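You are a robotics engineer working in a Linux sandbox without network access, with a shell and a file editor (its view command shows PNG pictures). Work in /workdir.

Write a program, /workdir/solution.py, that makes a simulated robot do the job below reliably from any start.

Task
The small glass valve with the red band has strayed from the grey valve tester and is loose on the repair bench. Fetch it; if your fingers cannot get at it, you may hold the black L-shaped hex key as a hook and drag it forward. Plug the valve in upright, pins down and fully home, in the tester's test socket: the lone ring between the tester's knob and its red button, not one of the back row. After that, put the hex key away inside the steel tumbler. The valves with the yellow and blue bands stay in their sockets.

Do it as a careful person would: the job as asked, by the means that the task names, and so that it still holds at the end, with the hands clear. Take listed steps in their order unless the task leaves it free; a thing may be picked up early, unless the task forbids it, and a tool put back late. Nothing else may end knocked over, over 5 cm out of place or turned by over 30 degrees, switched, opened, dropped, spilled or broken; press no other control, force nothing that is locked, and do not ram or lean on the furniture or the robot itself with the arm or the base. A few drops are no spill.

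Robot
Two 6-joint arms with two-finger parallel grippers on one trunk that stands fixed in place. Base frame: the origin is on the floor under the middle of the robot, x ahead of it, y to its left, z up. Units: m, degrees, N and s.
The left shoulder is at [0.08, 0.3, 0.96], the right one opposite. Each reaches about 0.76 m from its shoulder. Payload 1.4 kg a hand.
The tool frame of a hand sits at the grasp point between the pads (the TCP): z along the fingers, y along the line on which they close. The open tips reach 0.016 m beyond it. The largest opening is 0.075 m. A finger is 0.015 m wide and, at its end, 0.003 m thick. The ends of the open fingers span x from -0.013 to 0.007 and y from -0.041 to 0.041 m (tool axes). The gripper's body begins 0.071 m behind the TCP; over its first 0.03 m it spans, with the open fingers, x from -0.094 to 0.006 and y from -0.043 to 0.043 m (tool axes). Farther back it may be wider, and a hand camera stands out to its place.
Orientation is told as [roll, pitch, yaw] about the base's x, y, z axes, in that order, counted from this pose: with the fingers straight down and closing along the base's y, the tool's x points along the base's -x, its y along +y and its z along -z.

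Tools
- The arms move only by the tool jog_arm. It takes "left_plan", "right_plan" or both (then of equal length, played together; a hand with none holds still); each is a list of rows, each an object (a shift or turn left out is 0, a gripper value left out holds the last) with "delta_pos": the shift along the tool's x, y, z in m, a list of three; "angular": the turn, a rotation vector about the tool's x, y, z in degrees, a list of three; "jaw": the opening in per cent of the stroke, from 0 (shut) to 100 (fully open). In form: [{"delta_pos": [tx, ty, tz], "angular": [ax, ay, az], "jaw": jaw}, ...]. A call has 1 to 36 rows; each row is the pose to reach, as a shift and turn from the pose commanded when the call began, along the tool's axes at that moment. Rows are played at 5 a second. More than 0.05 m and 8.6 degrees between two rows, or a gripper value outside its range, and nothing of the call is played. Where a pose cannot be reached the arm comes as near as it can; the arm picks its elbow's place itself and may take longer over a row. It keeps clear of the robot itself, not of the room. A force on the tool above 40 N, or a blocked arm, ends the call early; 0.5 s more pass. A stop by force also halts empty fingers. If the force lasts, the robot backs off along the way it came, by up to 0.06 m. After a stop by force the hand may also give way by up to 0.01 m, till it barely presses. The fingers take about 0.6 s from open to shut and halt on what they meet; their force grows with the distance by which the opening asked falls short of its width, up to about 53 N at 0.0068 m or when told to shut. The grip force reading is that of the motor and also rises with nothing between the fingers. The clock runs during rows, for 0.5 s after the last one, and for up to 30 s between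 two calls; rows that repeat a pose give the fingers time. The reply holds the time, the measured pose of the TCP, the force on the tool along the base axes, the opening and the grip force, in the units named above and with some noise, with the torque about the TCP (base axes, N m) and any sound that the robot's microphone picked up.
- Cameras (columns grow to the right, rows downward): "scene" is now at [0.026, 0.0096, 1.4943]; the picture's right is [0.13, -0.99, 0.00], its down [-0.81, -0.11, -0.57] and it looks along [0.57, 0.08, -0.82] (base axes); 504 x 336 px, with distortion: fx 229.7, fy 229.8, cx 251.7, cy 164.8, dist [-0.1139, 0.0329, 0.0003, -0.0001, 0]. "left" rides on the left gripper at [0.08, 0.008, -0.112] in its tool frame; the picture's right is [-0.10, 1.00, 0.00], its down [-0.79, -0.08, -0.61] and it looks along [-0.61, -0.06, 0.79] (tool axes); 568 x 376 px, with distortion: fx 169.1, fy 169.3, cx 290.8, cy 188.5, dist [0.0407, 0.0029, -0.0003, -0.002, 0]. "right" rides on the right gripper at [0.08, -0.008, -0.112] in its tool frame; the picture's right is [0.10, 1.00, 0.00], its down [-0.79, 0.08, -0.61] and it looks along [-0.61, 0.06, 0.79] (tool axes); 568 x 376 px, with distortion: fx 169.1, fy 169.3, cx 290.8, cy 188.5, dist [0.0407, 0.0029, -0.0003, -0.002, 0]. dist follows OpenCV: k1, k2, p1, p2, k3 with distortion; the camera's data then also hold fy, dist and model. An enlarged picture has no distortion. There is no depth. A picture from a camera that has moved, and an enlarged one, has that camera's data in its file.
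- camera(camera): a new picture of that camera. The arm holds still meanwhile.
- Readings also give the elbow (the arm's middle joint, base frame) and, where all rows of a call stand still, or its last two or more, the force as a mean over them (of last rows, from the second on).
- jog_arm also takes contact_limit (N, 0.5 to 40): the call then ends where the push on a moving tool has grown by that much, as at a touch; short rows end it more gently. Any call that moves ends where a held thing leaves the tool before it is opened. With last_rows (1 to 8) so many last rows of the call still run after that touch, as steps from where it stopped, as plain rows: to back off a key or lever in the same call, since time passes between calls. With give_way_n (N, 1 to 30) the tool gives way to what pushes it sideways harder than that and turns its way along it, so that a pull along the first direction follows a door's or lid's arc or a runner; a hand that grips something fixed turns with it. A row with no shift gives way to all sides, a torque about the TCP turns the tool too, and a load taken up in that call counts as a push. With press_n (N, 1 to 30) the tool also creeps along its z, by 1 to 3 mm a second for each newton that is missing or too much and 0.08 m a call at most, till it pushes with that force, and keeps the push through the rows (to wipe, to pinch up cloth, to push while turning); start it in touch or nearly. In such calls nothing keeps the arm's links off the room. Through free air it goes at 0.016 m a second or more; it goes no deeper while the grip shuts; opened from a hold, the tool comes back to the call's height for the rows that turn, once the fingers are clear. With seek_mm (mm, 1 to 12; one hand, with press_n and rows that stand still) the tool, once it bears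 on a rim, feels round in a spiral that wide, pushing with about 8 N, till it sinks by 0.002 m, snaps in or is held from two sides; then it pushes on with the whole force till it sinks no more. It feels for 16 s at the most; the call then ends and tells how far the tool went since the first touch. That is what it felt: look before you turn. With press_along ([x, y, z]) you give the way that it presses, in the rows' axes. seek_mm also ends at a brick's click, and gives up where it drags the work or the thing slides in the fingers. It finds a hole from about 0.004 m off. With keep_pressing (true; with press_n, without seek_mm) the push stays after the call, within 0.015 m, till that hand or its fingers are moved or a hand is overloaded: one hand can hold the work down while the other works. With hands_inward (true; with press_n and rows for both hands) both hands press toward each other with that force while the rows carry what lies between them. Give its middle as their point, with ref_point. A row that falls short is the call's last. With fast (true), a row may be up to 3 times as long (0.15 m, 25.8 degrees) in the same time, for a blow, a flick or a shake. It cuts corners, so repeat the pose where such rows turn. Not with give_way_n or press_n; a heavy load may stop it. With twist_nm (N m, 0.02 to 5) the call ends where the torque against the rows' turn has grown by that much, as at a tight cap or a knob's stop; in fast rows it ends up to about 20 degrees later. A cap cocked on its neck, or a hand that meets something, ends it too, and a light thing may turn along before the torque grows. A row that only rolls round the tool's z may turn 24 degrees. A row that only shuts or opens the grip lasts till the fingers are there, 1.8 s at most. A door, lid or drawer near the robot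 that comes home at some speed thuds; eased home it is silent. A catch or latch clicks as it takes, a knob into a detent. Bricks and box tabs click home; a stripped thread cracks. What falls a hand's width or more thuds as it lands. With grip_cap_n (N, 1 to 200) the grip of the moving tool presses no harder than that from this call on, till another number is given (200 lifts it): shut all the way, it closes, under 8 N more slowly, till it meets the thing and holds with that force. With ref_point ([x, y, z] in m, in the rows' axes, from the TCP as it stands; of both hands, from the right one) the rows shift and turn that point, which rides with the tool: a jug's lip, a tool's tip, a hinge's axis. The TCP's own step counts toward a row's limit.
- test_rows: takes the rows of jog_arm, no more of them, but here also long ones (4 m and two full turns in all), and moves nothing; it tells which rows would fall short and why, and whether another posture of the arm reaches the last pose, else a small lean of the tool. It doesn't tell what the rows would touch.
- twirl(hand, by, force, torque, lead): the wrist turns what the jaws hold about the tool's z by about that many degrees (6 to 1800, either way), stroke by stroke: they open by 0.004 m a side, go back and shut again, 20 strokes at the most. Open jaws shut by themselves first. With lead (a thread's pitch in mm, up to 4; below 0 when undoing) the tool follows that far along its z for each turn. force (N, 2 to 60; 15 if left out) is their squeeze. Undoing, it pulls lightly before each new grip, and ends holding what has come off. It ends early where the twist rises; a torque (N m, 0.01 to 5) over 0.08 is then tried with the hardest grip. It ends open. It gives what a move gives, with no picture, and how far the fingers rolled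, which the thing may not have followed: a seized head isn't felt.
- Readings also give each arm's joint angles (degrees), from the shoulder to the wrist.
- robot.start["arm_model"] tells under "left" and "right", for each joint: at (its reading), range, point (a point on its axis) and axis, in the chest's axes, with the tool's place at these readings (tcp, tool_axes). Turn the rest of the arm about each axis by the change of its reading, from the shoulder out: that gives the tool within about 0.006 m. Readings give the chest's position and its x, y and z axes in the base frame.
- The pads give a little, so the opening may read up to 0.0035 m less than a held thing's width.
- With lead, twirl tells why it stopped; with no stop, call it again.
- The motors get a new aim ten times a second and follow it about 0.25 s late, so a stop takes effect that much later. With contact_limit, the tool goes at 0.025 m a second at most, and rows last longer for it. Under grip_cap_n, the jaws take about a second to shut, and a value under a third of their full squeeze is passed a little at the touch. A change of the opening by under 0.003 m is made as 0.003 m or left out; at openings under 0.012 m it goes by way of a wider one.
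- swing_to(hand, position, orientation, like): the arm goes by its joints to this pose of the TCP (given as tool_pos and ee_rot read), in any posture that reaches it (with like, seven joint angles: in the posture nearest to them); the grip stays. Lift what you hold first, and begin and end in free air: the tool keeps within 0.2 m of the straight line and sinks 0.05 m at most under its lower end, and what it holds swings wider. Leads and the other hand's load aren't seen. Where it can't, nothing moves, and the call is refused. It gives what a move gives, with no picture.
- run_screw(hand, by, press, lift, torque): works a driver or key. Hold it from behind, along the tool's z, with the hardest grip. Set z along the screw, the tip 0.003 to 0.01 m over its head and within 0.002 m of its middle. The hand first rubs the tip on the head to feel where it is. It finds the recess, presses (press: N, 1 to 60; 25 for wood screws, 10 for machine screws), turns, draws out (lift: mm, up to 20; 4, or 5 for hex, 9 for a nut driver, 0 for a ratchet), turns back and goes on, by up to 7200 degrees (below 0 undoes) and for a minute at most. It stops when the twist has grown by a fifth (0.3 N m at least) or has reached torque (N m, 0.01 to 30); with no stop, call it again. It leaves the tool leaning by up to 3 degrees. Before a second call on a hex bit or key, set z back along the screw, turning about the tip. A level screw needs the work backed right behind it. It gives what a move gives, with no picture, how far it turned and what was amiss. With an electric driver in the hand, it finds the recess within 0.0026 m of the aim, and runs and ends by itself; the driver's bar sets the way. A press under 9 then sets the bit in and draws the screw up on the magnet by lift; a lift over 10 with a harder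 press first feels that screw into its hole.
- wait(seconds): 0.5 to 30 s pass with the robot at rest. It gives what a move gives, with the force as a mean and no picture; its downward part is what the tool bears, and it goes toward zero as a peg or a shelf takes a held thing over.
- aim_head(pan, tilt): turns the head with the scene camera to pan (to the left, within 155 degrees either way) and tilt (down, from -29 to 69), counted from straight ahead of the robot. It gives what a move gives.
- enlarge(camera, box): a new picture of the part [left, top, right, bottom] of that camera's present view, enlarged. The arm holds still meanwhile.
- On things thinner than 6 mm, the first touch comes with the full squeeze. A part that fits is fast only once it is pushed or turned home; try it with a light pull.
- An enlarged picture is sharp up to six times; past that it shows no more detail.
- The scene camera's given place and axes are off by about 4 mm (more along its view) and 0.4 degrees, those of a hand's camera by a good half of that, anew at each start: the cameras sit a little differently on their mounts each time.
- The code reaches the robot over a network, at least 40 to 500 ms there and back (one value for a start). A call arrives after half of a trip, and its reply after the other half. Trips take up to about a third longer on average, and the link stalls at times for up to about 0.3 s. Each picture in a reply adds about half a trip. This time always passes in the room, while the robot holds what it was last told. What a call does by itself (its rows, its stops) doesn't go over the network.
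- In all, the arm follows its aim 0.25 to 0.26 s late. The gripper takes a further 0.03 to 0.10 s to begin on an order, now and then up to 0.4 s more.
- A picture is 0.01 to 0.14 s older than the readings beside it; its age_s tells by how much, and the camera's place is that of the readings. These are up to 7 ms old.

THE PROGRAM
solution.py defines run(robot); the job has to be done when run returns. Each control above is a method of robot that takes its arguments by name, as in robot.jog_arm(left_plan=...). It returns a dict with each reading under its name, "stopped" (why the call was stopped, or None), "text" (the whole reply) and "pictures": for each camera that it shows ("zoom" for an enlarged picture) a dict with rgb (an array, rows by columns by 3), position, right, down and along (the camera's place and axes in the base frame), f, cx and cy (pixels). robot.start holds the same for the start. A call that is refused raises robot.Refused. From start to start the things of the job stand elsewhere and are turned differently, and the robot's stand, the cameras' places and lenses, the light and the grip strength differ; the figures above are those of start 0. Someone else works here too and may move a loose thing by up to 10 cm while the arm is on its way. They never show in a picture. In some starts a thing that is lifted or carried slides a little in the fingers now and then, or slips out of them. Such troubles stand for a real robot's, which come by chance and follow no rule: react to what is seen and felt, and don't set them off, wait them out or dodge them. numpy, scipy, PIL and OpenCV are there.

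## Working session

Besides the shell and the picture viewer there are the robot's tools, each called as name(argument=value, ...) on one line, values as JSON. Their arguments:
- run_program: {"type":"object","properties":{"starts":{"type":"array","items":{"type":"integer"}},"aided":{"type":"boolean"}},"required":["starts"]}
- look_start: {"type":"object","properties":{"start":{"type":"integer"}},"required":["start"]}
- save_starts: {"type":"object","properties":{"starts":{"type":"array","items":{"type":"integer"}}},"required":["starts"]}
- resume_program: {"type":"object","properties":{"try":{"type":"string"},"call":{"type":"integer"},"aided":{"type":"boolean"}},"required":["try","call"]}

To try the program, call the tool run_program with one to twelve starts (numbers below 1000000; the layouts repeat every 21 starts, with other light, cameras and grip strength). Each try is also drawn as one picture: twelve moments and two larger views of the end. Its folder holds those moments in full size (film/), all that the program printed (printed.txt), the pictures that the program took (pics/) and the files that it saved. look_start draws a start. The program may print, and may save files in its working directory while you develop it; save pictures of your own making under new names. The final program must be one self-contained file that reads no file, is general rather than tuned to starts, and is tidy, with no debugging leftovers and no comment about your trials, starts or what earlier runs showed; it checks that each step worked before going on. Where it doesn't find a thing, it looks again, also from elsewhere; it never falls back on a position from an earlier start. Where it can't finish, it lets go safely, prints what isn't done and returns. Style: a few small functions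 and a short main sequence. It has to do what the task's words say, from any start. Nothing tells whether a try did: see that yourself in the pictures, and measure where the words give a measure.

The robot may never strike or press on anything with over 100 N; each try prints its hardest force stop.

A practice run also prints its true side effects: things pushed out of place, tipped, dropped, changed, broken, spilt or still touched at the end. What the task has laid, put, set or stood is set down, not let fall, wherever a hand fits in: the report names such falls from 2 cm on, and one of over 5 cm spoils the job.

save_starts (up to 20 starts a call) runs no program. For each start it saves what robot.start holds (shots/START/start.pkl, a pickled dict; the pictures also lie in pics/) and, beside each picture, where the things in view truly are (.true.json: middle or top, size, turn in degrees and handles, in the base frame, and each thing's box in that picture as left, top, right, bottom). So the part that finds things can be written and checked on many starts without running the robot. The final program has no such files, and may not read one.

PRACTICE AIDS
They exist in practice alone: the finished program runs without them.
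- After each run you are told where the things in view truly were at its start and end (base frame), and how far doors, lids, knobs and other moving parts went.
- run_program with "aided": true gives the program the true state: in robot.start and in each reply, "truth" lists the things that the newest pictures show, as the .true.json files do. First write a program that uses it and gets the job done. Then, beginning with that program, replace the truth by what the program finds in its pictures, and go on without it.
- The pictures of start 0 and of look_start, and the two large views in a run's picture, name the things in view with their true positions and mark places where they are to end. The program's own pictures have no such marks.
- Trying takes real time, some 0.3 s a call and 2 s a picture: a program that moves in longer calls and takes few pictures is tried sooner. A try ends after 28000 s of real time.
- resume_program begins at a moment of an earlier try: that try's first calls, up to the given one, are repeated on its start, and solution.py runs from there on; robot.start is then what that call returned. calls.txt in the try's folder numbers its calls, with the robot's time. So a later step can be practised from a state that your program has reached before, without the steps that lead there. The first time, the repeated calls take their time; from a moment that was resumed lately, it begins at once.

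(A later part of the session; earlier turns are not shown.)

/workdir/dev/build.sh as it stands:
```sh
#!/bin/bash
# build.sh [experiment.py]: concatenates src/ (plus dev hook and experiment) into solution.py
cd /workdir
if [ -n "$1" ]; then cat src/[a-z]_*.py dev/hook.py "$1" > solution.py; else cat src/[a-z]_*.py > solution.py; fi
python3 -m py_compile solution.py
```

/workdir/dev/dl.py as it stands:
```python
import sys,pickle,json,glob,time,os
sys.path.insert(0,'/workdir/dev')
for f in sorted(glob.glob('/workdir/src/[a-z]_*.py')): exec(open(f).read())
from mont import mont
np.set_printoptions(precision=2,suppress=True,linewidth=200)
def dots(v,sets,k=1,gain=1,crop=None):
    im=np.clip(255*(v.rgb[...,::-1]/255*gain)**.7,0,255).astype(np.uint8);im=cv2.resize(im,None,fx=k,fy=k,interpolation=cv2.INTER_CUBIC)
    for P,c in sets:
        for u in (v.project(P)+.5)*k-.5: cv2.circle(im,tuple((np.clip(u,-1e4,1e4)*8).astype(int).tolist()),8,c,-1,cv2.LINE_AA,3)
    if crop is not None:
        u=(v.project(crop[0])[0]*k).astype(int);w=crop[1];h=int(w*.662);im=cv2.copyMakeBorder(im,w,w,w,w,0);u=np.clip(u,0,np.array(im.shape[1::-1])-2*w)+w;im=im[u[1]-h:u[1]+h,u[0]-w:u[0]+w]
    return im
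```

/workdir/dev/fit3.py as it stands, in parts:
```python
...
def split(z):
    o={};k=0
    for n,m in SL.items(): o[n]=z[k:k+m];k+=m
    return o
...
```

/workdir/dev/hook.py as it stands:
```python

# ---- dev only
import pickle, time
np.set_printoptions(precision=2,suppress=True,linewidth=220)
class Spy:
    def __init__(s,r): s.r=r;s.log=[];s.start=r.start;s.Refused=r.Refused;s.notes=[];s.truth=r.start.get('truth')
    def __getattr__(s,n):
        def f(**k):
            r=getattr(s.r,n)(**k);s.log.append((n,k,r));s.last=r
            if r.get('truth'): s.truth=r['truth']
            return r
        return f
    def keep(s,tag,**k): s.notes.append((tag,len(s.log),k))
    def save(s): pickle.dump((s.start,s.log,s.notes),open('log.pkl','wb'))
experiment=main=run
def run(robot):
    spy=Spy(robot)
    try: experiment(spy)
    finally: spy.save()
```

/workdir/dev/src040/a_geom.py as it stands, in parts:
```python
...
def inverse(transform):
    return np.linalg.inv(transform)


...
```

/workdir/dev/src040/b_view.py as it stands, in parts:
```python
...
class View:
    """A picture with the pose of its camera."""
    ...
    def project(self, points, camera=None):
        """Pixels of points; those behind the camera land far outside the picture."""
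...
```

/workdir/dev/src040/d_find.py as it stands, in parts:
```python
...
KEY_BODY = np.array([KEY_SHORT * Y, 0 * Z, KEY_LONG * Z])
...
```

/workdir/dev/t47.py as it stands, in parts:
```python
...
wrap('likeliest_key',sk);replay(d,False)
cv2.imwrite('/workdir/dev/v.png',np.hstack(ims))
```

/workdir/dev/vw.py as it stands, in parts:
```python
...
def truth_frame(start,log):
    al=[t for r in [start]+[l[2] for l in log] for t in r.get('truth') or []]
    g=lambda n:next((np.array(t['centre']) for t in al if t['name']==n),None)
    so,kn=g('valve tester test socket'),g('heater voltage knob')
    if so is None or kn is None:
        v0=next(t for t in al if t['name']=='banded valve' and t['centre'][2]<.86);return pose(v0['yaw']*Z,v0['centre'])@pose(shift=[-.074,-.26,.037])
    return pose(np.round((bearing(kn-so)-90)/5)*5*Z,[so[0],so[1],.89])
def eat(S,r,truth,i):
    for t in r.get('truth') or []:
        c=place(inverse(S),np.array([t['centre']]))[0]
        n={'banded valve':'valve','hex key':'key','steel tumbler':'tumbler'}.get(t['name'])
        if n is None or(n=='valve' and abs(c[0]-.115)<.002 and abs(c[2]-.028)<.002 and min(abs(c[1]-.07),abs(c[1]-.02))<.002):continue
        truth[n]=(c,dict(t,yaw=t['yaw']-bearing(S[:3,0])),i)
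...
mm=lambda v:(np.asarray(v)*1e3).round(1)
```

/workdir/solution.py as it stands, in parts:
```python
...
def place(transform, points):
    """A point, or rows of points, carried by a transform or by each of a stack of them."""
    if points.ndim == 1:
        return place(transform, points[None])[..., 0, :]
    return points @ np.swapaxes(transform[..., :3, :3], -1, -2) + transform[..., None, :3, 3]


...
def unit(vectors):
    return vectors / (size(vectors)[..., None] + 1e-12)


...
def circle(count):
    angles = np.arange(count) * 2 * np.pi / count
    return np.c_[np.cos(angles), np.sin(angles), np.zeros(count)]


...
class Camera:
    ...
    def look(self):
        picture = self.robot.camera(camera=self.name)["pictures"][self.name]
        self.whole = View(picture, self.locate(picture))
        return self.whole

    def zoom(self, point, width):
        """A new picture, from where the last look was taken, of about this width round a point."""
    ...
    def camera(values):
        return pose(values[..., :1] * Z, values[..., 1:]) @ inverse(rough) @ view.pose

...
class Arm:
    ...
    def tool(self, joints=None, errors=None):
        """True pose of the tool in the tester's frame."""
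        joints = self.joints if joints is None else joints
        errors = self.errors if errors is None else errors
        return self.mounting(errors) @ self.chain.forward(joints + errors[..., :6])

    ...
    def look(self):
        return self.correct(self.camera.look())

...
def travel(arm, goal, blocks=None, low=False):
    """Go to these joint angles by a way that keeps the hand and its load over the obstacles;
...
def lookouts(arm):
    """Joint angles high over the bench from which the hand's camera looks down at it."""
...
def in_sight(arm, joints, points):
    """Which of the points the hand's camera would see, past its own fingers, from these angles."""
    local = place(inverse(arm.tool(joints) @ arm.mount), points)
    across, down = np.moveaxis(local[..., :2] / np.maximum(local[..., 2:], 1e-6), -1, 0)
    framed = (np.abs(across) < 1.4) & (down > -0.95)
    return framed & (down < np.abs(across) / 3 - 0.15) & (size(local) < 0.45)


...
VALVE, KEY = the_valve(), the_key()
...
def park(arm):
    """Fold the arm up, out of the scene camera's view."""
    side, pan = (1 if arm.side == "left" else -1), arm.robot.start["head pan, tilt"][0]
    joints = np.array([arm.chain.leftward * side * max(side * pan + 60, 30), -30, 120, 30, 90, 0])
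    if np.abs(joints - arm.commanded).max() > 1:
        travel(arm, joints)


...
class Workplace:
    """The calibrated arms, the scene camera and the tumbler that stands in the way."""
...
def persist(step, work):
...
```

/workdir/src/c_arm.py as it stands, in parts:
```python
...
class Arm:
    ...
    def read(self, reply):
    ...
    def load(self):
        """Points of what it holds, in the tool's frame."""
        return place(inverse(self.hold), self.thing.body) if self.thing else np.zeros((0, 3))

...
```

```bash
cd /workdir && cp solution.py dev/sol040.py && cat > dev/x2.py <<'E'
# key only, with extra hand pictures of the held key and of the tumbler afterwards
def snap(arm,tag):
    if arm.thing is not KEY: return
    w=arm.camera.look();v=arm.camera.zoom(place(arm.tool(),np.array([0.06,0,0.04])),0.2)
    arm.robot.keep(tag,side=arm.side,tool=arm.tool(),hold=arm.hold.copy(),whole=w.pose,zoom=v.pose,base=arm.base,opening=arm.opening)
_upend=upend
def upend(work,arm):
    snap(arm,'lifted');_upend(work,arm);snap(arm,'upended');work.holder=arm
_moved=tumbler_has_moved
def tumbler_has_moved(work):
    snap(work.holder,'over');return _moved(work)
_check=check_stowed
def check_stowed(work):
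    arm=work.holder;work.scene.look();v=work.scene.zoom(work.tumbler[:3,3],0.2)
    arm.robot.keep('scene',tumbler=work.tumbler,zoom=v.pose)
    joints=lookouts(arm);eyes=(arm.tool(joints)@arm.mount)[:,:3,3]
    ok=in_sight(arm,joints,place(work.tumbler,0.05*circle(4))).all(-1)
    travel(arm,joints[np.argmax(unit(eyes-work.tumbler[:3,3])[:,2]*ok)]);arm.look()
    v=arm.camera.zoom(work.tumbler[:3,3],0.2);arm.robot.keep('above',tumbler=work.tumbler,zoom=v.pose)
    park(arm);_check(work)
def experiment(robot):
    persist(stow_key,Workplace(robot))
E
dev/build.sh dev/x2.py
```

```text
(no output)
```

run_program(starts=[205,184,116,149,121,130,202,207], aided=true)

```text
start 205: the program ran to its end; ended at 249 s after 100 calls; force stops 0; side effects: none; picture: runs/041_start205/film.png
truly, at the start (base frame, m): banded valve middle [0.7, 0.22, 0.853], turned 0.0 degrees; valve tester test socket middle [0.626, -0.04, 0.892], turned -90.0 degrees; hex key middle [0.549, 0.299, 0.822], turned -119.0 degrees; steel tumbler middle [0.53, -0.089, 0.864], turned 135.0 degrees; pickup winder crank middle [0.548, -0.47, 0.895], turned to 0.0 degrees (shut 0.0, open 360.0); valve tester power switch middle [0.626, -0.24, 0.896], turned to -7.0 degrees (shut -7.0, open 7.0); shorts test button middle [0.621, -0.185, 0.894], slid to -0.0 (shut 0.0, open 0.003); turns counter reset button middle [0.608, -0.44, 0.944], slid to -0.0 (shut 0.0, open 0.003); emission test button middle [0.621, -0.13, 0.894], slid to -0.0 (shut 0.0, open 0.003); small parts drawer middle [0.636, 0.4, 0.716], slid to 0.0 (shut 0.0, open 0.3); heater voltage knob middle [0.626, 0.055, 0.899], turned to 0.0 degrees (shut 0.0, open 120.0); pickup bobbin middle [0.716,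 -0.44, 0.895], turned to 0.0 degrees (shut 0.0, open 360.0); string drawer middle [0.636, -0.1, 0.716], slid to 0.0 (shut 0.0, open 0.3); soldering iron middle [0.781, 0.43, 0.863], turned -90.0 degrees; solder reel middle [0.766, 0.32, 0.834], turned 0.0 degrees; soldering iron stand middle [0.756, 0.43, 0.846], turned -90.0 degrees
truly, at the end (base frame, m): banded valve middle [0.7, 0.22, 0.853], turned 0.0 degrees; valve tester test socket middle [0.626, -0.04, 0.892], turned -90.0 degrees; hex key middle [0.535, -0.097, 0.869], turned 130.0 degrees; steel tumbler middle [0.53, -0.089, 0.864], turned 135.0 degrees; pickup winder crank middle [0.548, -0.47, 0.895], turned to 0.0 degrees (shut 0.0, open 360.0); crimping lever middle [0.599, -0.65, 1.007], turned to -50.0 degrees (shut -50.0, open 3.0); turns counter reset button middle [0.608, -0.44, 0.944], slid to -0.0 (shut 0.0, open 0.003); waxing sponge middle [0.536, -0.77, 0.836]
truly, parts that move: pickup winder crank turns from 0 (shut) to 360 (open) degrees: 0 at the start, 0 to 0 on the way, 0 at the end; valve tester power switch turns from -7 (shut) to 7 (open) degrees: -7 at the start, -7 to -7 on the way, -7 at the end; shorts test button slides from 0 (shut) to 3 (open) mm: -0 at the start, -0 to -0 on the way, -0 at the end; turns counter reset button slides from 0 (shut) to 3 (open) mm: -0 at the start, -0 to -0 on the way, -0 at the end; emission test button slides from 0 (shut) to 3 (open) mm: -0 at the start, -0 to -0 on the way, -0 at the end; small parts drawer slides from 0 (shut) to 300 (open) mm: 0 at the start, 0 to 0 on the way, 0 at the end; heater voltage knob turns from 0 (shut) to 120 (open) degrees: 0 at the start, 0 to 0 on the way, 0 at the end; pickup bobbin turns from 0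 (shut) to 360 (open) degrees: 0 at the start, 0 to 0 on the way, 0 at the end

start 184: the program ran to its end; ended at 224 s after 123 calls; force stops 0; side effects: none; picture: runs/041_start184/film.png
truly, at the start (base frame, m): banded valve middle [0.7, 0.22, 0.853], turned 0.0 degrees; valve tester test socket middle [0.626, -0.04, 0.892], turned -90.0 degrees; hex key middle [0.549, 0.299, 0.822], turned -119.0 degrees; steel tumbler middle [0.53, -0.089, 0.864], turned 135.0 degrees; pickup winder crank middle [0.548, -0.47, 0.895], turned to 0.0 degrees (shut 0.0, open 360.0); valve tester power switch middle [0.626, -0.24, 0.896], turned to -7.0 degrees (shut -7.0, open 7.0); shorts test button middle [0.621, -0.185, 0.894], slid to -0.0 (shut 0.0, open 0.003); turns counter reset button middle [0.608, -0.44, 0.944], slid to -0.0 (shut 0.0, open 0.003); emission test button middle [0.621, -0.13, 0.894], slid to -0.0 (shut 0.0, open 0.003); small parts drawer middle [0.636, 0.4, 0.716], slid to 0.0 (shut 0.0, open 0.3); heater voltage knob middle [0.626, 0.055, 0.899], turned to 0.0 degrees (shut 0.0, open 120.0); pickup bobbin middle [0.716, -0.44, 0.895], turned to 0.0 degrees (shut 0.0, open 360.0); string drawer middle [0.636, -0.1, 0.716], slid to 0.0 (shut 0.0, open 0.3); soldering iron middle [0.781, 0.43, 0.863], turned -90.0 degrees; solder reel middle [0.766, 0.32, 0.834], turned 0.0 degrees; soldering iron stand middle [0.756, 0.43, 0.846], turned -90.0 degrees
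truly, at the end (base frame, m): banded valve middle [0.7, 0.22, 0.853], turned 0.0 degrees; valve tester test socket middle [0.626, -0.04, 0.892], turned -90.0 degrees; hex key middle [0.53, -0.098, 0.867], turned 106.0 degrees; steel tumbler middle [0.529, -0.089, 0.864], turned 135.0 degrees; pickup winder crank middle [0.548, -0.47, 0.895], turned to 0.0 degrees (shut 0.0, open 360.0); crimping lever middle [0.599, -0.65, 1.007], turned to -50.0 degrees (shut -50.0, open 3.0); turns counter reset button middle [0.608, -0.44, 0.944], slid to -0.0 (shut 0.0, open 0.003); waxing sponge middle [0.536, -0.77, 0.836]
truly, parts that move: pickup winder crank turns from 0 (shut) to 360 (open) degrees: 0 at the start, 0 to 0 on the way, 0 at the end; valve tester power switch turns from -7 (shut) to 7 (open) degrees: -7 at the start, -7 to -7 on the way, -7 at the end; shorts test button slides from 0 (shut) to 3 (open) mm: -0 at the start, -0 to -0 on the way, -0 at the end; turns counter reset button slides from 0 (shut) to 3 (open) mm: -0 at the start, -0 to -0 on the way, -0 at the end; emission test button slides from 0 (shut) to 3 (open) mm: -0 at the start, -0 to -0 on the way, -0 at the end; small parts drawer slides from 0 (shut) to 300 (open) mm: 0 at the start, 0 to 0 on the way, 0 at the end; heater voltage knob turns from 0 (shut) to 120 (open) degrees: 0 at the start, 0 to 0 on the way, 0 at the end; pickup bobbin turns from 0 (shut) to 360 (open) degrees: 0 at the start, 0 to 0 on the way, 0 at the end
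A try went wrong: the left arm stopped: stopped in row 17 (left hand): the held thing left the tool; the commanded pose is now the measured one.

start 116: the program ran to its end; ended at 226 s after 102 calls; force stops 0; side effects: none; picture: runs/041_start116/film.png
truly, at the start (base frame, m): banded valve middle [0.7, 0.12, 0.853], turned 0.0 degrees; valve tester test socket middle [0.626, -0.14, 0.892], turned -90.0 degrees; hex key middle [0.502, 0.075, 0.822], turned 68.0 degrees; steel tumbler middle [0.527, -0.252, 0.864], turned 139.0 degrees; small parts drawer middle [0.636, 0.3, 0.716], slid to 0.0 (shut 0.0, open 0.3); string drawer middle [0.636, -0.2, 0.716], slid to 0.0 (shut 0.0, open 0.3); pickup winder crank middle [0.548, -0.57, 0.895], turned to 0.0 degrees (shut 0.0, open 360.0); iron cord middle [0.667, 0.472, 0.826]; turns counter reset button middle [0.608, -0.54, 0.944], slid to -0.0 (shut 0.0, open 0.003); heater voltage knob middle [0.626, -0.045, 0.899], turned to 0.0 degrees (shut 0.0, open 120.0); soldering iron middle [0.781, 0.33, 0.863], turned -90.0 degrees; soldering iron stand middle [0.756, 0.33, 0.846], turned -90.0 degrees; solder reel middle [0.766, 0.22, 0.834], turned 0.0 degrees; banded valve middle [0.741, -0.12, 0.918], turned -90.0 degrees; banded valve middle [0.741, -0.07, 0.918], turned -90.0 degrees
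truly, at the end (base frame, m): banded valve middle [0.7, 0.12, 0.853], turned 0.0 degrees; valve tester test socket middle [0.626, -0.14, 0.892], turned -90.0 degrees; hex key middle [0.532, -0.261, 0.868], turned 131.0 degrees; steel tumbler middle [0.527, -0.252, 0.864], turned 139.0 degrees; pickup winder crank middle [0.548, -0.57, 0.895], turned to 0.0 degrees (shut 0.0, open 360.0)
truly, parts that move: small parts drawer slides from 0 (shut) to 300 (open) mm: 0 at the start, 0 to 0 on the way, 0 at the end; string drawer slides from 0 (shut) to 300 (open) mm: 0 at the start, 0 to 0 on the way, 0 at the end; pickup winder crank turns from 0 (shut) to 360 (open) degrees: 0 at the start, 0 to 0 on the way, 0 at the end; turns counter reset button slides from 0 (shut) to 3 (open) mm: -0 at the start, -0 to -0 on the way, -0 at the end; heater voltage knob turns from 0 (shut) to 120 (open) degrees: 0 at the start, 0 to 0 on the way, 0 at the end; supply voltage knob turns from 0 (shut) to 210 (open) degrees: 0 at the start, 0 to 0 on the way, 0 at the end; extractor power switch turns from -7 (shut) to 7 (open) degrees: -7 at the start, -7 to -7 on the way, -7 at the end; extractor fan turns from 0 (shut) to 360 (open) degrees: -0 at the start, -0 to -0 on the way, -0 at the end
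A try went wrong: the left arm stopped: stopped in row 6 (left hand): the held thing left the tool; the commanded pose is now the measured one.

start 149: the program ran to its end; ended at 167 s after 104 calls; force stops 0; side effects: none; picture: runs/041_start149/film.png
truly, at the start (base frame, m): banded valve middle [0.304, 0.686, 0.853], turned 45.0 degrees; valve tester test socket middle [0.436, 0.45, 0.892], turned -45.0 degrees; hex key middle [0.209, 0.53, 0.822], turned -71.0 degrees; steel tumbler middle [0.598, 0.222, 0.865], turned -75.0 degrees; small parts drawer middle [0.132, 0.768, 0.716], slid to 0.0 (shut 0.0, open 0.3); soldering iron middle [0.213, 0.892, 0.863], turned -45.0 degrees; solder reel middle [0.28, 0.803, 0.834], turned 45.0 degrees; soldering iron stand middle [0.195, 0.874, 0.846], turned -45.0 degrees; iron cord middle [0.032, 0.912, 0.826]; heater voltage knob middle [0.368, 0.517, 0.899], turned to 0.0 degrees (shut 0.0, open 120.0); banded valve middle [0.467, 0.581, 0.918], turned -45.0 degrees; extractor power switch middle [0.441, 0.787, 0.861], turned to -7.0 degrees (shut -7.0, open 7.0); fume extractor middle [0.436, 0.846, 0.917], turned -45.0 degrees; extractor fan middle [0.441, 0.851, 0.935], turned to -0.0 degrees (shut 0.0, open 360.0); banded valve middle [0.503, 0.545, 0.918], turned -45.0 degrees
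truly, at the end (base frame, m): banded valve middle [0.304, 0.686, 0.853], turned 45.0 degrees; valve tester test socket middle [0.436, 0.45, 0.892], turned -45.0 degrees; hex key middle [0.609, 0.216, 0.869], turned 165.0 degrees; steel tumbler middle [0.598, 0.222, 0.865], turned -75.0 degrees; soldering iron middle [0.213, 0.892, 0.863], turned -45.0 degrees; soldering iron stand middle [0.195, 0.874, 0.846], turned -45.0 degrees; small parts drawer middle [0.132, 0.768, 0.716], slid to 0.0 (shut 0.0, open 0.3); solder reel middle [0.28, 0.803, 0.834], turned 45.0 degrees; heater voltage knob middle [0.368, 0.517, 0.899], turned to 0.0 degrees (shut 0.0, open 120.0)
truly, parts that move: small parts drawer slides from 0 (shut) to 300 (open) mm: 0 at the start, 0 to 0 on the way, 0 at the end; heater voltage knob turns from 0 (shut) to 120 (open) degrees: 0 at the start, 0 to 0 on the way, 0 at the end; extractor power switch turns from -7 (shut) to 7 (open) degrees: -7 at the start, -7 to -7 on the way, -7 at the end; extractor fan turns from 0 (shut) to 360 (open) degrees: -0 at the start, -0 to -0 on the way, -0 at the end; emission test button slides from 0 (shut) to 3 (open) mm: -0 at the start, -0 to -0 on the way, -0 at the end; shorts test button slides from 0 (shut) to 3 (open) mm: -0 at the start, -0 to -0 on the way, -0 at the end; valve tester power switch turns from -7 (shut) to 7 (open) degrees: -7 at the start, -7 to -7 on the way, -7 at the end; string drawer slides from 0 (shut) to 300 (open) mm: 0 at the start, 0 to 0 on the way, 0 at the end
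A try went wrong: the left arm stopped: stopped in row 4 (left hand): the held thing left the tool; the commanded pose is now the measured one.

start 121: the program ran to its end; ended at 278 s after 126 calls; force stops 0; side effects: none; picture: runs/041_start121/film.png
truly, at the start (base frame, m): banded valve middle [0.7, 0.22, 0.853], turned 0.0 degrees; valve tester test socket middle [0.626, -0.04, 0.892], turned -90.0 degrees; hex key middle [0.549, 0.299, 0.822], turned -119.0 degrees; steel tumbler middle [0.53, -0.089, 0.864], turned 135.0 degrees; pickup winder crank middle [0.548, -0.47, 0.895], turned to 0.0 degrees (shut 0.0, open 360.0); valve tester power switch middle [0.626, -0.24, 0.896], turned to -7.0 degrees (shut -7.0, open 7.0); shorts test button middle [0.621, -0.185, 0.894], slid to -0.0 (shut 0.0, open 0.003); turns counter reset button middle [0.608, -0.44, 0.944], slid to -0.0 (shut 0.0, open 0.003); emission test button middle [0.621, -0.13, 0.894], slid to -0.0 (shut 0.0, open 0.003); small parts drawer middle [0.636, 0.4, 0.716], slid to 0.0 (shut 0.0, open 0.3); heater voltage knob middle [0.626, 0.055, 0.899], turned to 0.0 degrees (shut 0.0, open 120.0); pickup bobbin middle [0.716, -0.44, 0.895], turned to 0.0 degrees (shut 0.0, open 360.0); string drawer middle [0.636, -0.1, 0.716], slid to 0.0 (shut 0.0, open 0.3); soldering iron middle [0.781, 0.43, 0.863], turned -90.0 degrees; solder reel middle [0.766, 0.32, 0.834], turned 0.0 degrees; soldering iron stand middle [0.756, 0.43, 0.846], turned -90.0 degrees
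truly, at the end (base frame, m): banded valve middle [0.7, 0.22, 0.853], turned 0.0 degrees; valve tester test socket middle [0.626, -0.04, 0.892], turned -90.0 degrees; hex key middle [0.536, -0.098, 0.868], turned 130.0 degrees; steel tumbler middle [0.53, -0.089, 0.864], turned 135.0 degrees; pickup winder crank middle [0.548, -0.47, 0.895], turned to 0.0 degrees (shut 0.0, open 360.0); turns counter reset button middle [0.608, -0.44, 0.944], slid to -0.0 (shut 0.0, open 0.003); crimping lever middle [0.599, -0.65, 1.007], turned to -50.0 degrees (shut -50.0, open 3.0); waxing sponge middle [0.536, -0.77, 0.836]; valve tester power switch middle [0.626, -0.24, 0.896], turned to -7.0 degrees (shut -7.0, open 7.0); pickup bobbin middle [0.716, -0.44, 0.895], turned to 0.0 degrees (shut 0.0, open 360.0)
truly, parts that move: pickup winder crank turns from 0 (shut) to 360 (open) degrees: 0 at the start, 0 to 0 on the way, 0 at the end; valve tester power switch turns from -7 (shut) to 7 (open) degrees: -7 at the start, -7 to -7 on the way, -7 at the end; shorts test button slides from 0 (shut) to 3 (open) mm: -0 at the start, -0 to -0 on the way, -0 at the end; turns counter reset button slides from 0 (shut) to 3 (open) mm: -0 at the start, -0 to -0 on the way, -0 at the end; emission test button slides from 0 (shut) to 3 (open) mm: -0 at the start, -0 to -0 on the way, -0 at the end; small parts drawer slides from 0 (shut) to 300 (open) mm: 0 at the start, 0 to 0 on the way, 0 at the end; heater voltage knob turns from 0 (shut) to 120 (open) degrees: 0 at the start, 0 to 0 on the way, 0 at the end; pickup bobbin turns from 0 (shut) to 360 (open) degrees: 0 at the start, 0 to 0 on the way, 0 at the end
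A try went wrong: the left arm stopped: stopped in row 4 (left hand): the held thing left the tool; the commanded pose is now the measured one.

start 130: the program ran to its end; ended at 152 s after 82 calls; force stops 0; side effects: none; picture: runs/041_start130/film.png
truly, at the start (base frame, m): banded valve middle [0.269, 0.792, 0.853], turned 45.0 degrees; hex key middle [0.141, 0.653, 0.822], turned 123.0 degrees; steel tumbler middle [0.553, 0.294, 0.864], turned 57.0 degrees; shorts test button middle [0.499, 0.45, 0.894], slid to -0.0 (shut 0.0, open 0.003); emission test button middle [0.46, 0.489, 0.894], slid to -0.0 (shut 0.0, open 0.003); pickup winder crank middle [0.649, 0.196, 0.895], turned to 0.0 degrees (shut 0.0, open 360.0); string drawer middle [0.45, 0.521, 0.716], slid to 0.0 (shut 0.0, open 0.3); emission meter needle middle [0.531, 0.563, 0.894], turned to -0.0 degrees (shut 0.0, open 80.0)
truly, at the end (base frame, m): banded valve middle [0.269, 0.792, 0.853], turned 45.0 degrees; valve tester test socket middle [0.4, 0.556, 0.892], turned -45.0 degrees; hex key middle [0.554, 0.303, 0.872], turned -134.0 degrees; steel tumbler middle [0.553, 0.294, 0.864], turned 57.0 degrees; heater voltage knob middle [0.333, 0.623, 0.899], turned to 0.0 degrees (shut 0.0, open 120.0)
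truly, parts that move: shorts test button slides from 0 (shut) to 3 (open) mm: -0 at the start, -0 to -0 on the way, -0 at the end; emission test button slides from 0 (shut) to 3 (open) mm: -0 at the start, -0 to -0 on the way, -0 at the end; pickup winder crank turns from 0 (shut) to 360 (open) degrees: 0 at the start, 0 to 0 on the way, 0 at the end; string drawer slides from 0 (shut) to 300 (open) mm: 0 at the start, 0 to 0 on the way, 0 at the end; emission meter needle turns from 0 (shut) to 80 (open) degrees: -0 at the start, -0 to -0 on the way, -0 at the end; crimping lever turns from -50 (shut) to 3 (open) degrees: -50 at the start, -50 to -50 on the way, -50 at the end; dummy load switch turns from -7 (shut) to 7 (open) degrees: -7 at the start, -7 to -7 on the way, -7 at the end; heater voltage knob turns from 0 (shut) to 120 (open) degrees: 0 at the start, 0 to 0 on the way, 0 at the end

start 202: the program ran to its end; ended at 269 s after 141 calls; force stops 0; side effects: none; picture: runs/041_start202/film.png
truly, at the start (base frame, m): banded valve middle [0.7, 0.22, 0.853], turned 0.0 degrees; valve tester test socket middle [0.626, -0.04, 0.892], turned -90.0 degrees; hex key middle [0.519, 0.067, 0.822], turned -64.0 degrees; steel tumbler middle [0.514, -0.151, 0.864], turned 69.0 degrees; pickup winder crank middle [0.548, -0.47, 0.895], turned to 0.0 degrees (shut 0.0, open 360.0); valve tester power switch middle [0.626, -0.24, 0.896], turned to -7.0 degrees (shut -7.0, open 7.0); shorts test button middle [0.621, -0.185, 0.894], slid to -0.0 (shut 0.0, open 0.003); turns counter reset button middle [0.608, -0.44, 0.944], slid to -0.0 (shut 0.0, open 0.003); emission test button middle [0.621, -0.13, 0.894], slid to -0.0 (shut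 0.0, open 0.003); small parts drawer middle [0.636, 0.4, 0.716], slid to 0.0 (shut 0.0, open 0.3); heater voltage knob middle [0.626, 0.055, 0.899], turned to 0.0 degrees (shut 0.0, open 120.0); string drawer middle [0.636, -0.1, 0.716], slid to 0.0 (shut 0.0, open 0.3); soldering iron middle [0.781, 0.43, 0.863], turned -90.0 degrees; solder reel middle [0.766, 0.32, 0.834], turned 0.0 degrees; soldering iron stand middle [0.756, 0.43, 0.846], turned -90.0 degrees; iron cord middle [0.667, 0.572, 0.826]
truly, at the end (base frame, m): banded valve middle [0.7, 0.22, 0.853], turned 0.0 degrees; valve tester test socket middle [0.626, -0.04, 0.892], turned -90.0 degrees; hex key middle [0.518, -0.161, 0.87], turned 114.0 degrees; steel tumbler middle [0.514, -0.151, 0.864], turned 69.0 degrees; pickup winder crank middle [0.548, -0.47, 0.895], turned to 0.0 degrees (shut 0.0, open 360.0); crimping lever middle [0.599, -0.65, 1.007], turned to -50.0 degrees (shut -50.0, open 3.0)
truly, parts that move: pickup winder crank turns from 0 (shut) to 360 (open) degrees: 0 at the start, 0 to 0 on the way, 0 at the end; valve tester power switch turns from -7 (shut) to 7 (open) degrees: -7 at the start, -7 to -7 on the way, -7 at the end; shorts test button slides from 0 (shut) to 3 (open) mm: -0 at the start, -0 to -0 on the way, -0 at the end; turns counter reset button slides from 0 (shut) to 3 (open) mm: -0 at the start, -0 to -0 on the way, -0 at the end; emission test button slides from 0 (shut) to 3 (open) mm: -0 at the start, -0 to -0 on the way, -0 at the end; small parts drawer slides from 0 (shut) to 300 (open) mm: 0 at the start, 0 to 0 on the way, 0 at the end; heater voltage knob turns from 0 (shut) to 120 (open) degrees: 0 at the start, 0 to 0 on the way, 0 at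 the end; string drawer slides from 0 (shut) to 300 (open) mm: 0 at the start, 0 to 0 on the way, 0 at the end
A try went wrong: the key is not in the fingers.
A try went wrong: the left hand has no room there with the key.
A try went wrong: the left hand has no room there with the key.

start 207: the program ran to its end; ended at 137 s after 70 calls; force stops 0; side effects: none; picture: runs/041_start207/film.png
truly, at the start (base frame, m): banded valve middle [0.7, 0.32, 0.853], turned 0.0 degrees; valve tester test socket middle [0.626, 0.06, 0.892], turned -90.0 degrees; hex key middle [0.574, 0.285, 0.822], turned -85.0 degrees; steel tumbler middle [0.532, -0.184, 0.864], turned 77.0 degrees; heater voltage knob middle [0.626, 0.155, 0.899], turned to 0.0 degrees (shut 0.0, open 120.0); valve tester power switch middle [0.626, -0.14, 0.896], turned to -7.0 degrees (shut -7.0, open 7.0); shorts test button middle [0.621, -0.085, 0.894], slid to -0.0 (shut 0.0, open 0.003); pickup bobbin middle [0.716, -0.34, 0.895], turned to 0.0 degrees (shut 0.0, open 360.0); crimping lever middle [0.599, -0.55, 1.007], turned to -50.0 degrees (shut -50.0, open 3.0); emission test button middle [0.621, -0.03, 0.894], slid to -0.0 (shut 0.0, open 0.003); small parts drawer middle [0.636, 0.5, 0.716], slid to 0.0 (shut 0.0, open 0.3); banded valve middle [0.741, 0.13, 0.918], turned -90.0 degrees; waxing sponge middle [0.536, -0.67, 0.836]; banded valve middle [0.741, 0.08, 0.918], turned -90.0 degrees; soldering iron middle [0.781, 0.53, 0.863], turned -90.0 degrees; string drawer middle [0.636, 0.0, 0.716], slid to 0.0 (shut 0.0, open 0.3)
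truly, at the end (base frame, m): banded valve middle [0.7, 0.32, 0.853], turned 0.0 degrees; valve tester test socket middle [0.626, 0.06, 0.892], turned -90.0 degrees; hex key middle [0.538, -0.192, 0.868], turned 142.0 degrees; steel tumbler middle [0.532, -0.184, 0.864], turned 77.0 degrees; crimping lever middle [0.599, -0.55, 1.007], turned to -50.0 degrees (shut -50.0, open 3.0); pickup winder crank middle [0.548, -0.37, 0.895], turned to 0.0 degrees (shut 0.0, open 360.0); waxing sponge middle [0.536, -0.67, 0.836]; turns counter reset button middle [0.608, -0.34, 0.944], slid to -0.0 (shut 0.0, open 0.003)
truly, parts that move: heater voltage knob turns from 0 (shut) to 120 (open) degrees: 0 at the start, 0 to 0 on the way, 0 at the end; valve tester power switch turns from -7 (shut) to 7 (open) degrees: -7 at the start, -7 to -7 on the way, -7 at the end; shorts test button slides from 0 (shut) to 3 (open) mm: -0 at the start, -0 to -0 on the way, -0 at the end; pickup bobbin turns from 0 (shut) to 360 (open) degrees: 0 at the start, 0 to 0 on the way, 0 at the end; crimping lever turns from -50 (shut) to 3 (open) degrees: -50 at the start, -50 to -50 on the way, -50 at the end; emission test button slides from 0 (shut) to 3 (open) mm: -0 at the start, -0 to -0 on the way, -0 at the end; small parts drawer slides from 0 (shut) to 300 (open) mm: 0 at the start, 0 to 0 on the way, 0 at the end; string drawer slides from 0 (shut) to 300 (open) mm: 0 at the start, 0 to 0 on the way, 0 at the end
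```

```bash
cd /workdir
cat > dev/t50.py <<'E'
# held key: truth vs expected, and montage: t50.py RUNGLOB [tags]
exec(open('/workdir/dev/vw.py').read())
def snaps(g):
    for d in sorted(glob.glob('/workdir/runs/'+g)):
        st,log,notes=pickle.load(open(d+'/log.pkl','rb'));S=truth_frame(st,log)
        for tag,i,k in notes:
            tr={}
            for j in range(i): eat(S,log[j][2],tr,j+1)
            yield d.split('_start')[1],tag,i,k,View(log[i-1][2]['pictures']['zoom'],k['zoom']),tr,log
if __name__=='__main__':
    for s,tag,i,k,v,tr,log in snaps(sys.argv[1]):
        if 'hold' not in k: continue
        e=place(k['tool']@inverse(k['hold']),np.array([0,.0155,.045]));c,t,j=tr['key']
        print(s,tag,i,k['side'][0],'w%.1f'%(1e3*k['opening']),'off in tool',mm((c-e)@k['tool'][:3,:3]),'' if j>=i-1 else 'old')
E
python3 dev/t50.py '041*'
```

```text
116 lifted 73 l w4.3 off in tool [1.8 2.3 2.1] 
116 upended 76 l w4.3 off in tool [ 3.4 -1.2 -3.3] 
116 over 80 l w4.3 off in tool [ 8.5 -2.7 -2.5] 
116 over 87 l w4.3 off in tool [ 7.8 -2.2 -2.6] 
121 lifted 96 l w4.4 off in tool [1.5 0.  1. ] 
121 upended 99 l w4.4 off in tool [ 3.8  1.2 -2.7] 
121 over 103 l w4.4 off in tool [ 6.5 -2.1 -2.3] 
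121 over 110 l w4.4 off in tool [ 7.4 -1.5 -1.8] 
130 lifted 53 l w4.4 off in tool [ 2.7 -0.6  2.9] 
130 upended 56 l w4.4 off in tool [5.  0.6 1.5] 
130 over 60 l w4.4 off in tool [3.4 0.2 1. ] 
130 over 66 l w4.4 off in tool [4.1 0.7 0.7] 
149 lifted 77 l w4.2 off in tool [ 2.8 -0.5  1.8] 
149 upended 80 l w4.2 off in tool [ 8.1  0.4 -0.9] 
149 over 84 l w4.2 off in tool [ 9.3 -2.7 -3.6] 
149 over 90 l w4.2 off in tool [ 8.7 -1.3 -3. ] 
184 lifted 71 l w4.2 off in tool [ 0.6  1.2 -0.1] 
184 lifted 96 l w4.2 off in tool [-0.7  0.5  0.4] 
184 upended 99 l w4.2 off in tool [ 3.9  3.8 -3.1] 
184 over 103 l w4.2 off in tool [ 5.4  1.5 -3.5] 
184 over 109 l w4.2 off in tool [ 6.2  0.5 -2.9] 
202 lifted 114 l w3.2 off in tool [ 2.9  0.5 -0.6] 
202 upended 117 l w3.2 off in tool [ 0.8  0.8 -2.2] 
202 over 121 l w3.7 off in tool [ 3.5  0.5 -3.9] 
202 over 127 l w3.7 off in tool [ 3.4 -0.2 -3.6] 
205 lifted 72 l w4.3 off in tool [ 1.  -0.9  0.4] 
205 upended 75 l w4.3 off in tool [ 2.3  0.9 -2.4] 
205 over 79 l w4.3 off in tool [ 3.9 -1.3 -1.7] 
205 over 86 l w4.3 off in tool [ 5.3 -1.2 -2.5] 
207 lifted 42 l w4.3 off in tool [2.1 1.6 2.3] 
207 upended 45 l w4.3 off in tool [ 4.8 -1.5 -3.3] 
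207 over 49 l w4.3 off in tool [12.  -4.2  1.7] 
207 over 56 l w4.3 off in tool [12.1 -2.5  1.1] 
```

```bash
cd /workdir && cat > dev/t51.py <<'E'
# montage of snaps: t51.py RUNGLOB tag[,tag] cols width
exec(open('/workdir/dev/t50.py').read().split("if __name__")[0])
tags=sys.argv[2].split(',');cols=int(sys.argv[3]);W=int(sys.argv[4]);H=W*2//3;ims=[]
for s,tag,i,k,v,tr,log in snaps(sys.argv[1]):
    if tag not in tags: continue
    im=(255*(v.rgb/255)**0.6).astype(np.uint8).copy()
    if 'hold' in k:
        for p in v.project(place(k['tool']@inverse(k['hold']),KEY_BODY)): cv2.circle(im,tuple(int(x) for x in p),4,(255,0,0),-1)
    im=cv2.resize(im,(W,H),interpolation=cv2.INTER_AREA);cv2.putText(im,f'{s} {tag} {i}',(3,12),0,.4,(255,255,0));ims.append(im)
ims+=[np.zeros_like(ims[0])]*(-len(ims)%cols)
cv2.imwrite('/workdir/dev/v.png',np.vstack([np.hstack(ims[r:r+cols]) for r in range(0,len(ims),cols)])[...,::-1])
E
python3 dev/t51.py '041*' upended,over 6 300
```

```text
(no output)
```

View /workdir/dev/v.png

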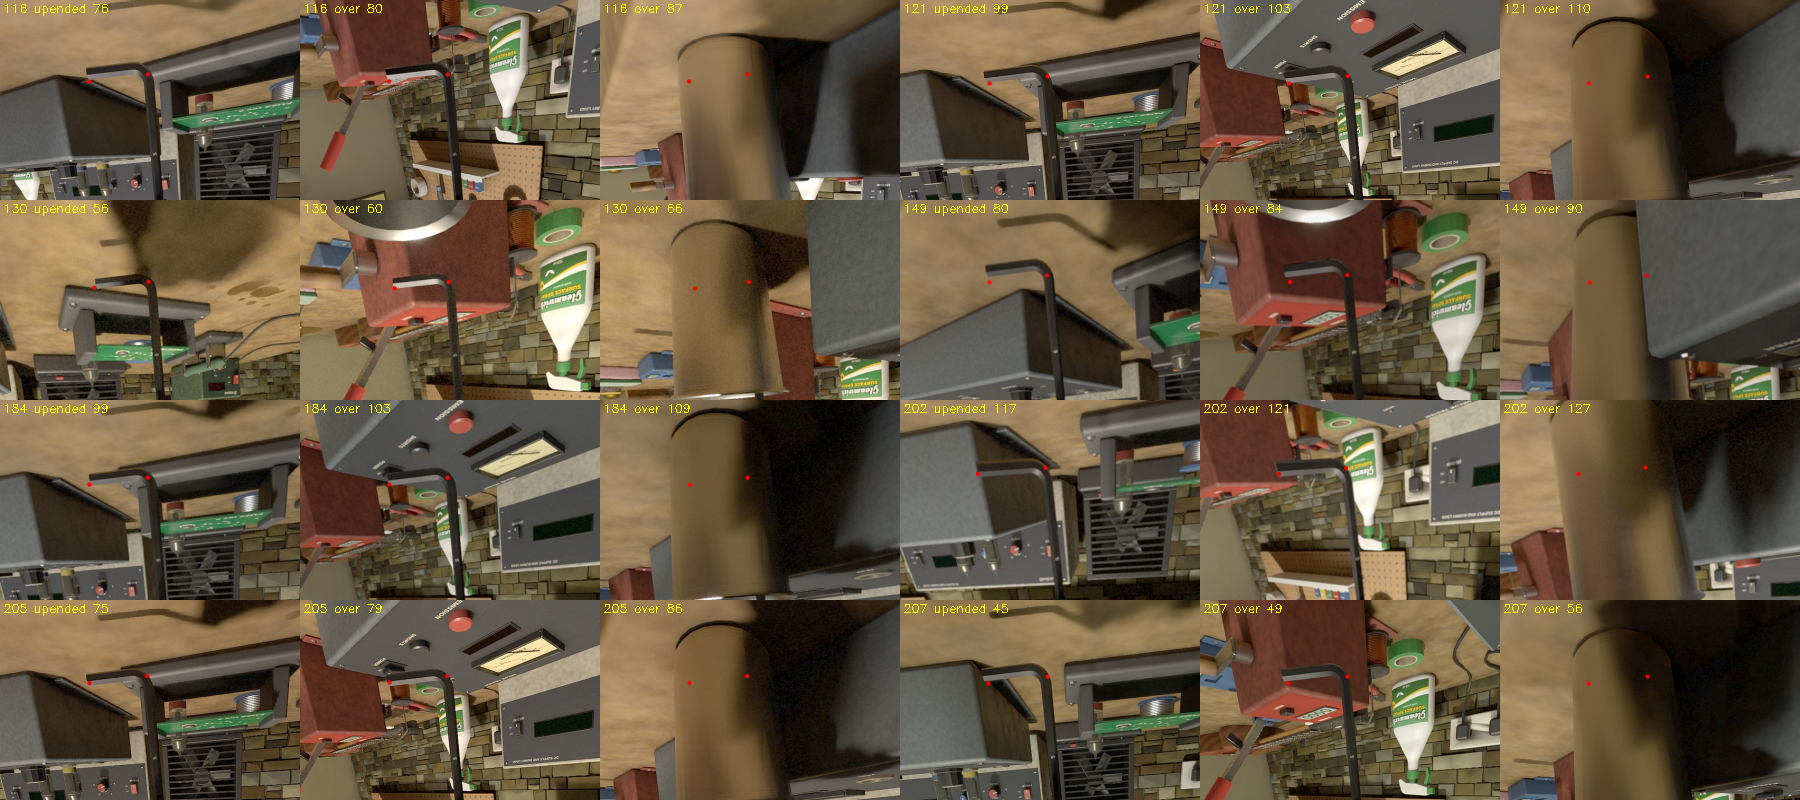

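```bash
cd /workdir && cat > solution.py <<'E'
import pickle
def run(robot):
    s=robot.start
    print(s['t'],s['left_tool_pos'],s['left_ee_rot'],s['left_gripper_width'],s['left_joint angles'])
    a=robot.camera(camera='left');b=robot.enlarge(camera='left',box=[150,0,430,186])
    c=robot.camera(camera='scene')
    for t in (a.get('truth') or [])+(c.get('truth') or []):
        if t['name']=='hex key': print({k:t[k] for k in t if k in('centre','yaw','tilt')})
    pickle.dump((s,a,b,c),open('log.pkl','wb'))
E
```

```text
(no output)
```

resume_program(try="040_start205", call=129, aided=true)

```text
start 205: the program ran to its end; ended at 320 s after 3 calls; force stops 0; side effects: hex key is still touched; picture: runs/042_start205/film.png
truly, at the start (base frame, m): banded valve middle [0.7, 0.22, 0.853], turned 0.0 degrees; valve tester test socket middle [0.626, -0.04, 0.892], turned -90.0 degrees; hex key middle [0.549, 0.299, 0.822], turned -119.0 degrees; steel tumbler middle [0.53, -0.089, 0.864], turned 135.0 degrees; pickup winder crank middle [0.548, -0.47, 0.895], turned to 0.0 degrees (shut 0.0, open 360.0); valve tester power switch middle [0.626, -0.24, 0.896], turned to -7.0 degrees (shut -7.0, open 7.0); shorts test button middle [0.621, -0.185, 0.894], slid to -0.0 (shut 0.0, open 0.003); turns counter reset button middle [0.608, -0.44, 0.944], slid to -0.0 (shut 0.0, open 0.003); emission test button middle [0.621, -0.13, 0.894], slid to -0.0 (shut 0.0, open 0.003); small parts drawer middle [0.636, 0.4, 0.716], slid to 0.0 (shut 0.0, open 0.3); heater voltage knob middle [0.626, 0.055, 0.899], turned to 0.0 degrees (shut 0.0, open 120.0); pickup bobbin middle [0.716, -0.44, 0.895], turned to 0.0 degrees (shut 0.0, open 360.0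); string drawer middle [0.636, -0.1, 0.716], slid to 0.0 (shut 0.0, open 0.3); soldering iron middle [0.781, 0.43, 0.863], turned -90.0 degrees; solder reel middle [0.766, 0.32, 0.834], turned 0.0 degrees; soldering iron stand middle [0.756, 0.43, 0.846], turned -90.0 degrees
truly, at the end (base frame, m): banded valve middle [0.626, -0.04, 0.918], turned -23.0 degrees; hex key middle [0.516, 0.204, 0.847], turned -90.0 degrees; steel tumbler middle [0.53, -0.089, 0.864], turned 135.0 degrees; heater voltage knob middle [0.626, 0.055, 0.899], turned to 0.0 degrees (shut 0.0, open 120.0); small parts drawer middle [0.636, 0.4, 0.716], slid to 0.0 (shut 0.0, open 0.3); solder reel middle [0.766, 0.32, 0.834], turned 0.0 degrees; soldering iron middle [0.781, 0.43, 0.863], turned -90.0 degrees; soldering iron stand middle [0.756, 0.43, 0.846], turned -90.0 degrees; banded valve middle [0.741, 0.03, 0.918], turned -90.0 degrees; pickup winder crank middle [0.548, -0.47, 0.895], turned to 0.0 degrees (shut 0.0, open 360.0); crimping lever middle [0.599, -0.65, 1.007], turned to -50.0 degrees (shut -50.0, open 3.0); banded valve middle [0.741, -0.02, 0.918], turned -90.0 degrees; turns counter reset button middle [0.608, -0.44, 0.944], slid to -0.0 (shut 0.0, open 0.003); iron cord middle [0.667, 0.572, 0.826]; emission test button middle [0.621, -0.13, 0.894], slid to -0.0 (shut 0.0, open 0.003); string drawer middle [0.636, -0.1, 0.716], slid to 0.0 (shut 0.0, open 0.3)
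truly, parts that move: pickup winder crank turns from 0 (shut) to 360 (open) degrees: 0 at the start, 0 to 0 on the way, 0 at the end; valve tester power switch turns from -7 (shut) to 7 (open) degrees: -7 at the start, -7 to -7 on the way, -7 at the end; shorts test button slides from 0 (shut) to 3 (open) mm: -0 at the start, -0 to -0 on the way, -0 at the end; turns counter reset button slides from 0 (shut) to 3 (open) mm: -0 at the start, -0 to -0 on the way, -0 at the end; emission test button slides from 0 (shut) to 3 (open) mm: -0 at the start, -0 to -0 on the way, -0 at the end; small parts drawer slides from 0 (shut) to 300 (open) mm: 0 at the start, 0 to 0 on the way, 0 at the end; heater voltage knob turns from 0 (shut) to 120 (open) degrees: 0 at the start, 0 to 0 on the way, 0 at the end; pickup bobbin turns from 0 (shut) to 360 (open) degrees: 0 at the start, 0 to 0 on the way, 0 at the end
317.2 [0.506, 0.2382, 0.8597] [4.7, 20.0, 94.5] 0.0043 [-4.7, 47.8, 0.0, 70.4, 66.8, 70.1, 88.1]
{'centre': [0.516, 0.204, 0.847], 'yaw': -90.0, 'tilt': 2}
{'centre': [0.516, 0.204, 0.847], 'yaw': -90.0, 'tilt': 3}
```

resume_program(try="040_start205", call=130, aided=true)

```text
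start 205: the program ran to its end; ended at 326 s after 3 calls; force stops 0; side effects: hex key is still touched; picture: runs/043_start205/film.png
truly, at the start (base frame, m): banded valve middle [0.7, 0.22, 0.853], turned 0.0 degrees; valve tester test socket middle [0.626, -0.04, 0.892], turned -90.0 degrees; hex key middle [0.549, 0.299, 0.822], turned -119.0 degrees; steel tumbler middle [0.53, -0.089, 0.864], turned 135.0 degrees; pickup winder crank middle [0.548, -0.47, 0.895], turned to 0.0 degrees (shut 0.0, open 360.0); valve tester power switch middle [0.626, -0.24, 0.896], turned to -7.0 degrees (shut -7.0, open 7.0); shorts test button middle [0.621, -0.185, 0.894], slid to -0.0 (shut 0.0, open 0.003); turns counter reset button middle [0.608, -0.44, 0.944], slid to -0.0 (shut 0.0, open 0.003); emission test button middle [0.621, -0.13, 0.894], slid to -0.0 (shut 0.0, open 0.003); small parts drawer middle [0.636, 0.4, 0.716], slid to 0.0 (shut 0.0, open 0.3); heater voltage knob middle [0.626, 0.055, 0.899], turned to 0.0 degrees (shut 0.0, open 120.0); pickup bobbin middle [0.716, -0.44, 0.895], turned to 0.0 degrees (shut 0.0, open 360.0); string drawer middle [0.636, -0.1, 0.716], slid to 0.0 (shut 0.0, open 0.3); soldering iron middle [0.781, 0.43, 0.863], turned -90.0 degrees; solder reel middle [0.766, 0.32, 0.834], turned 0.0 degrees; soldering iron stand middle [0.756, 0.43, 0.846], turned -90.0 degrees
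truly, at the end (base frame, m): banded valve middle [0.626, -0.04, 0.918], turned -23.0 degrees; valve tester test socket middle [0.626, -0.04, 0.892], turned -90.0 degrees; hex key middle [0.56, 0.215, 0.908], turned -12.0 degrees; steel tumbler middle [0.53, -0.089, 0.864], turned 135.0 degrees; heater voltage knob middle [0.626, 0.055, 0.899], turned to 0.0 degrees (shut 0.0, open 120.0); solder reel middle [0.766, 0.32, 0.834], turned 0.0 degrees; small parts drawer middle [0.636, 0.4, 0.716], slid to 0.0 (shut 0.0, open 0.3); banded valve middle [0.741, 0.03, 0.918], turned -90.0 degrees; soldering iron middle [0.781, 0.43, 0.863], turned -90.0 degrees; soldering iron stand middle [0.756, 0.43, 0.846], turned -90.0 degrees; pickup winder crank middle [0.548, -0.47, 0.895], turned to 0.0 degrees (shut 0.0, open 360.0); banded valve middle [0.741, -0.02, 0.918], turned -90.0 degrees; crimping lever middle [0.599, -0.65, 1.007], turned to -50.0 degrees (shut -50.0, open 3.0); extractor power switch middle [0.868, 0.195, 0.861], turned to -7.0 degrees (shut -7.0, open 7.0); turns counter reset button middle [0.608, -0.44, 0.944], slid to -0.0 (shut 0.0, open 0.003); emission test button middle [0.621, -0.13, 0.894], slid to -0.0 (shut 0.0, open 0.003)
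truly, parts that move: pickup winder crank turns from 0 (shut) to 360 (open) degrees: 0 at the start, 0 to 0 on the way, 0 at the end; valve tester power switch turns from -7 (shut) to 7 (open) degrees: -7 at the start, -7 to -7 on the way, -7 at the end; shorts test button slides from 0 (shut) to 3 (open) mm: -0 at the start, -0 to -0 on the way, -0 at the end; turns counter reset button slides from 0 (shut) to 3 (open) mm: -0 at the start, -0 to -0 on the way, -0 at the end; emission test button slides from 0 (shut) to 3 (open) mm: -0 at the start, -0 to -0 on the way, -0 at the end; small parts drawer slides from 0 (shut) to 300 (open) mm: 0 at the start, 0 to 0 on the way, 0 at the end; heater voltage knob turns from 0 (shut) to 120 (open) degrees: 0 at the start, 0 to 0 on the way, 0 at the end; pickup bobbin turns from 0 (shut) to 360 (open) degrees: 0 at the start, 0 to 0 on the way, 0 at the end
323.7 [0.5232, 0.2295, 0.9152] [-11.3, -64.6, 1.8] 0.0044 [7.2, 12.2, 0.0, 131.5, -28.8, 86.8, 3.8]
{'centre': [0.56, 0.215, 0.908], 'yaw': -12.0, 'tilt': 103}
{'centre': [0.56, 0.215, 0.908], 'yaw': -12.0, 'tilt': 103}
```

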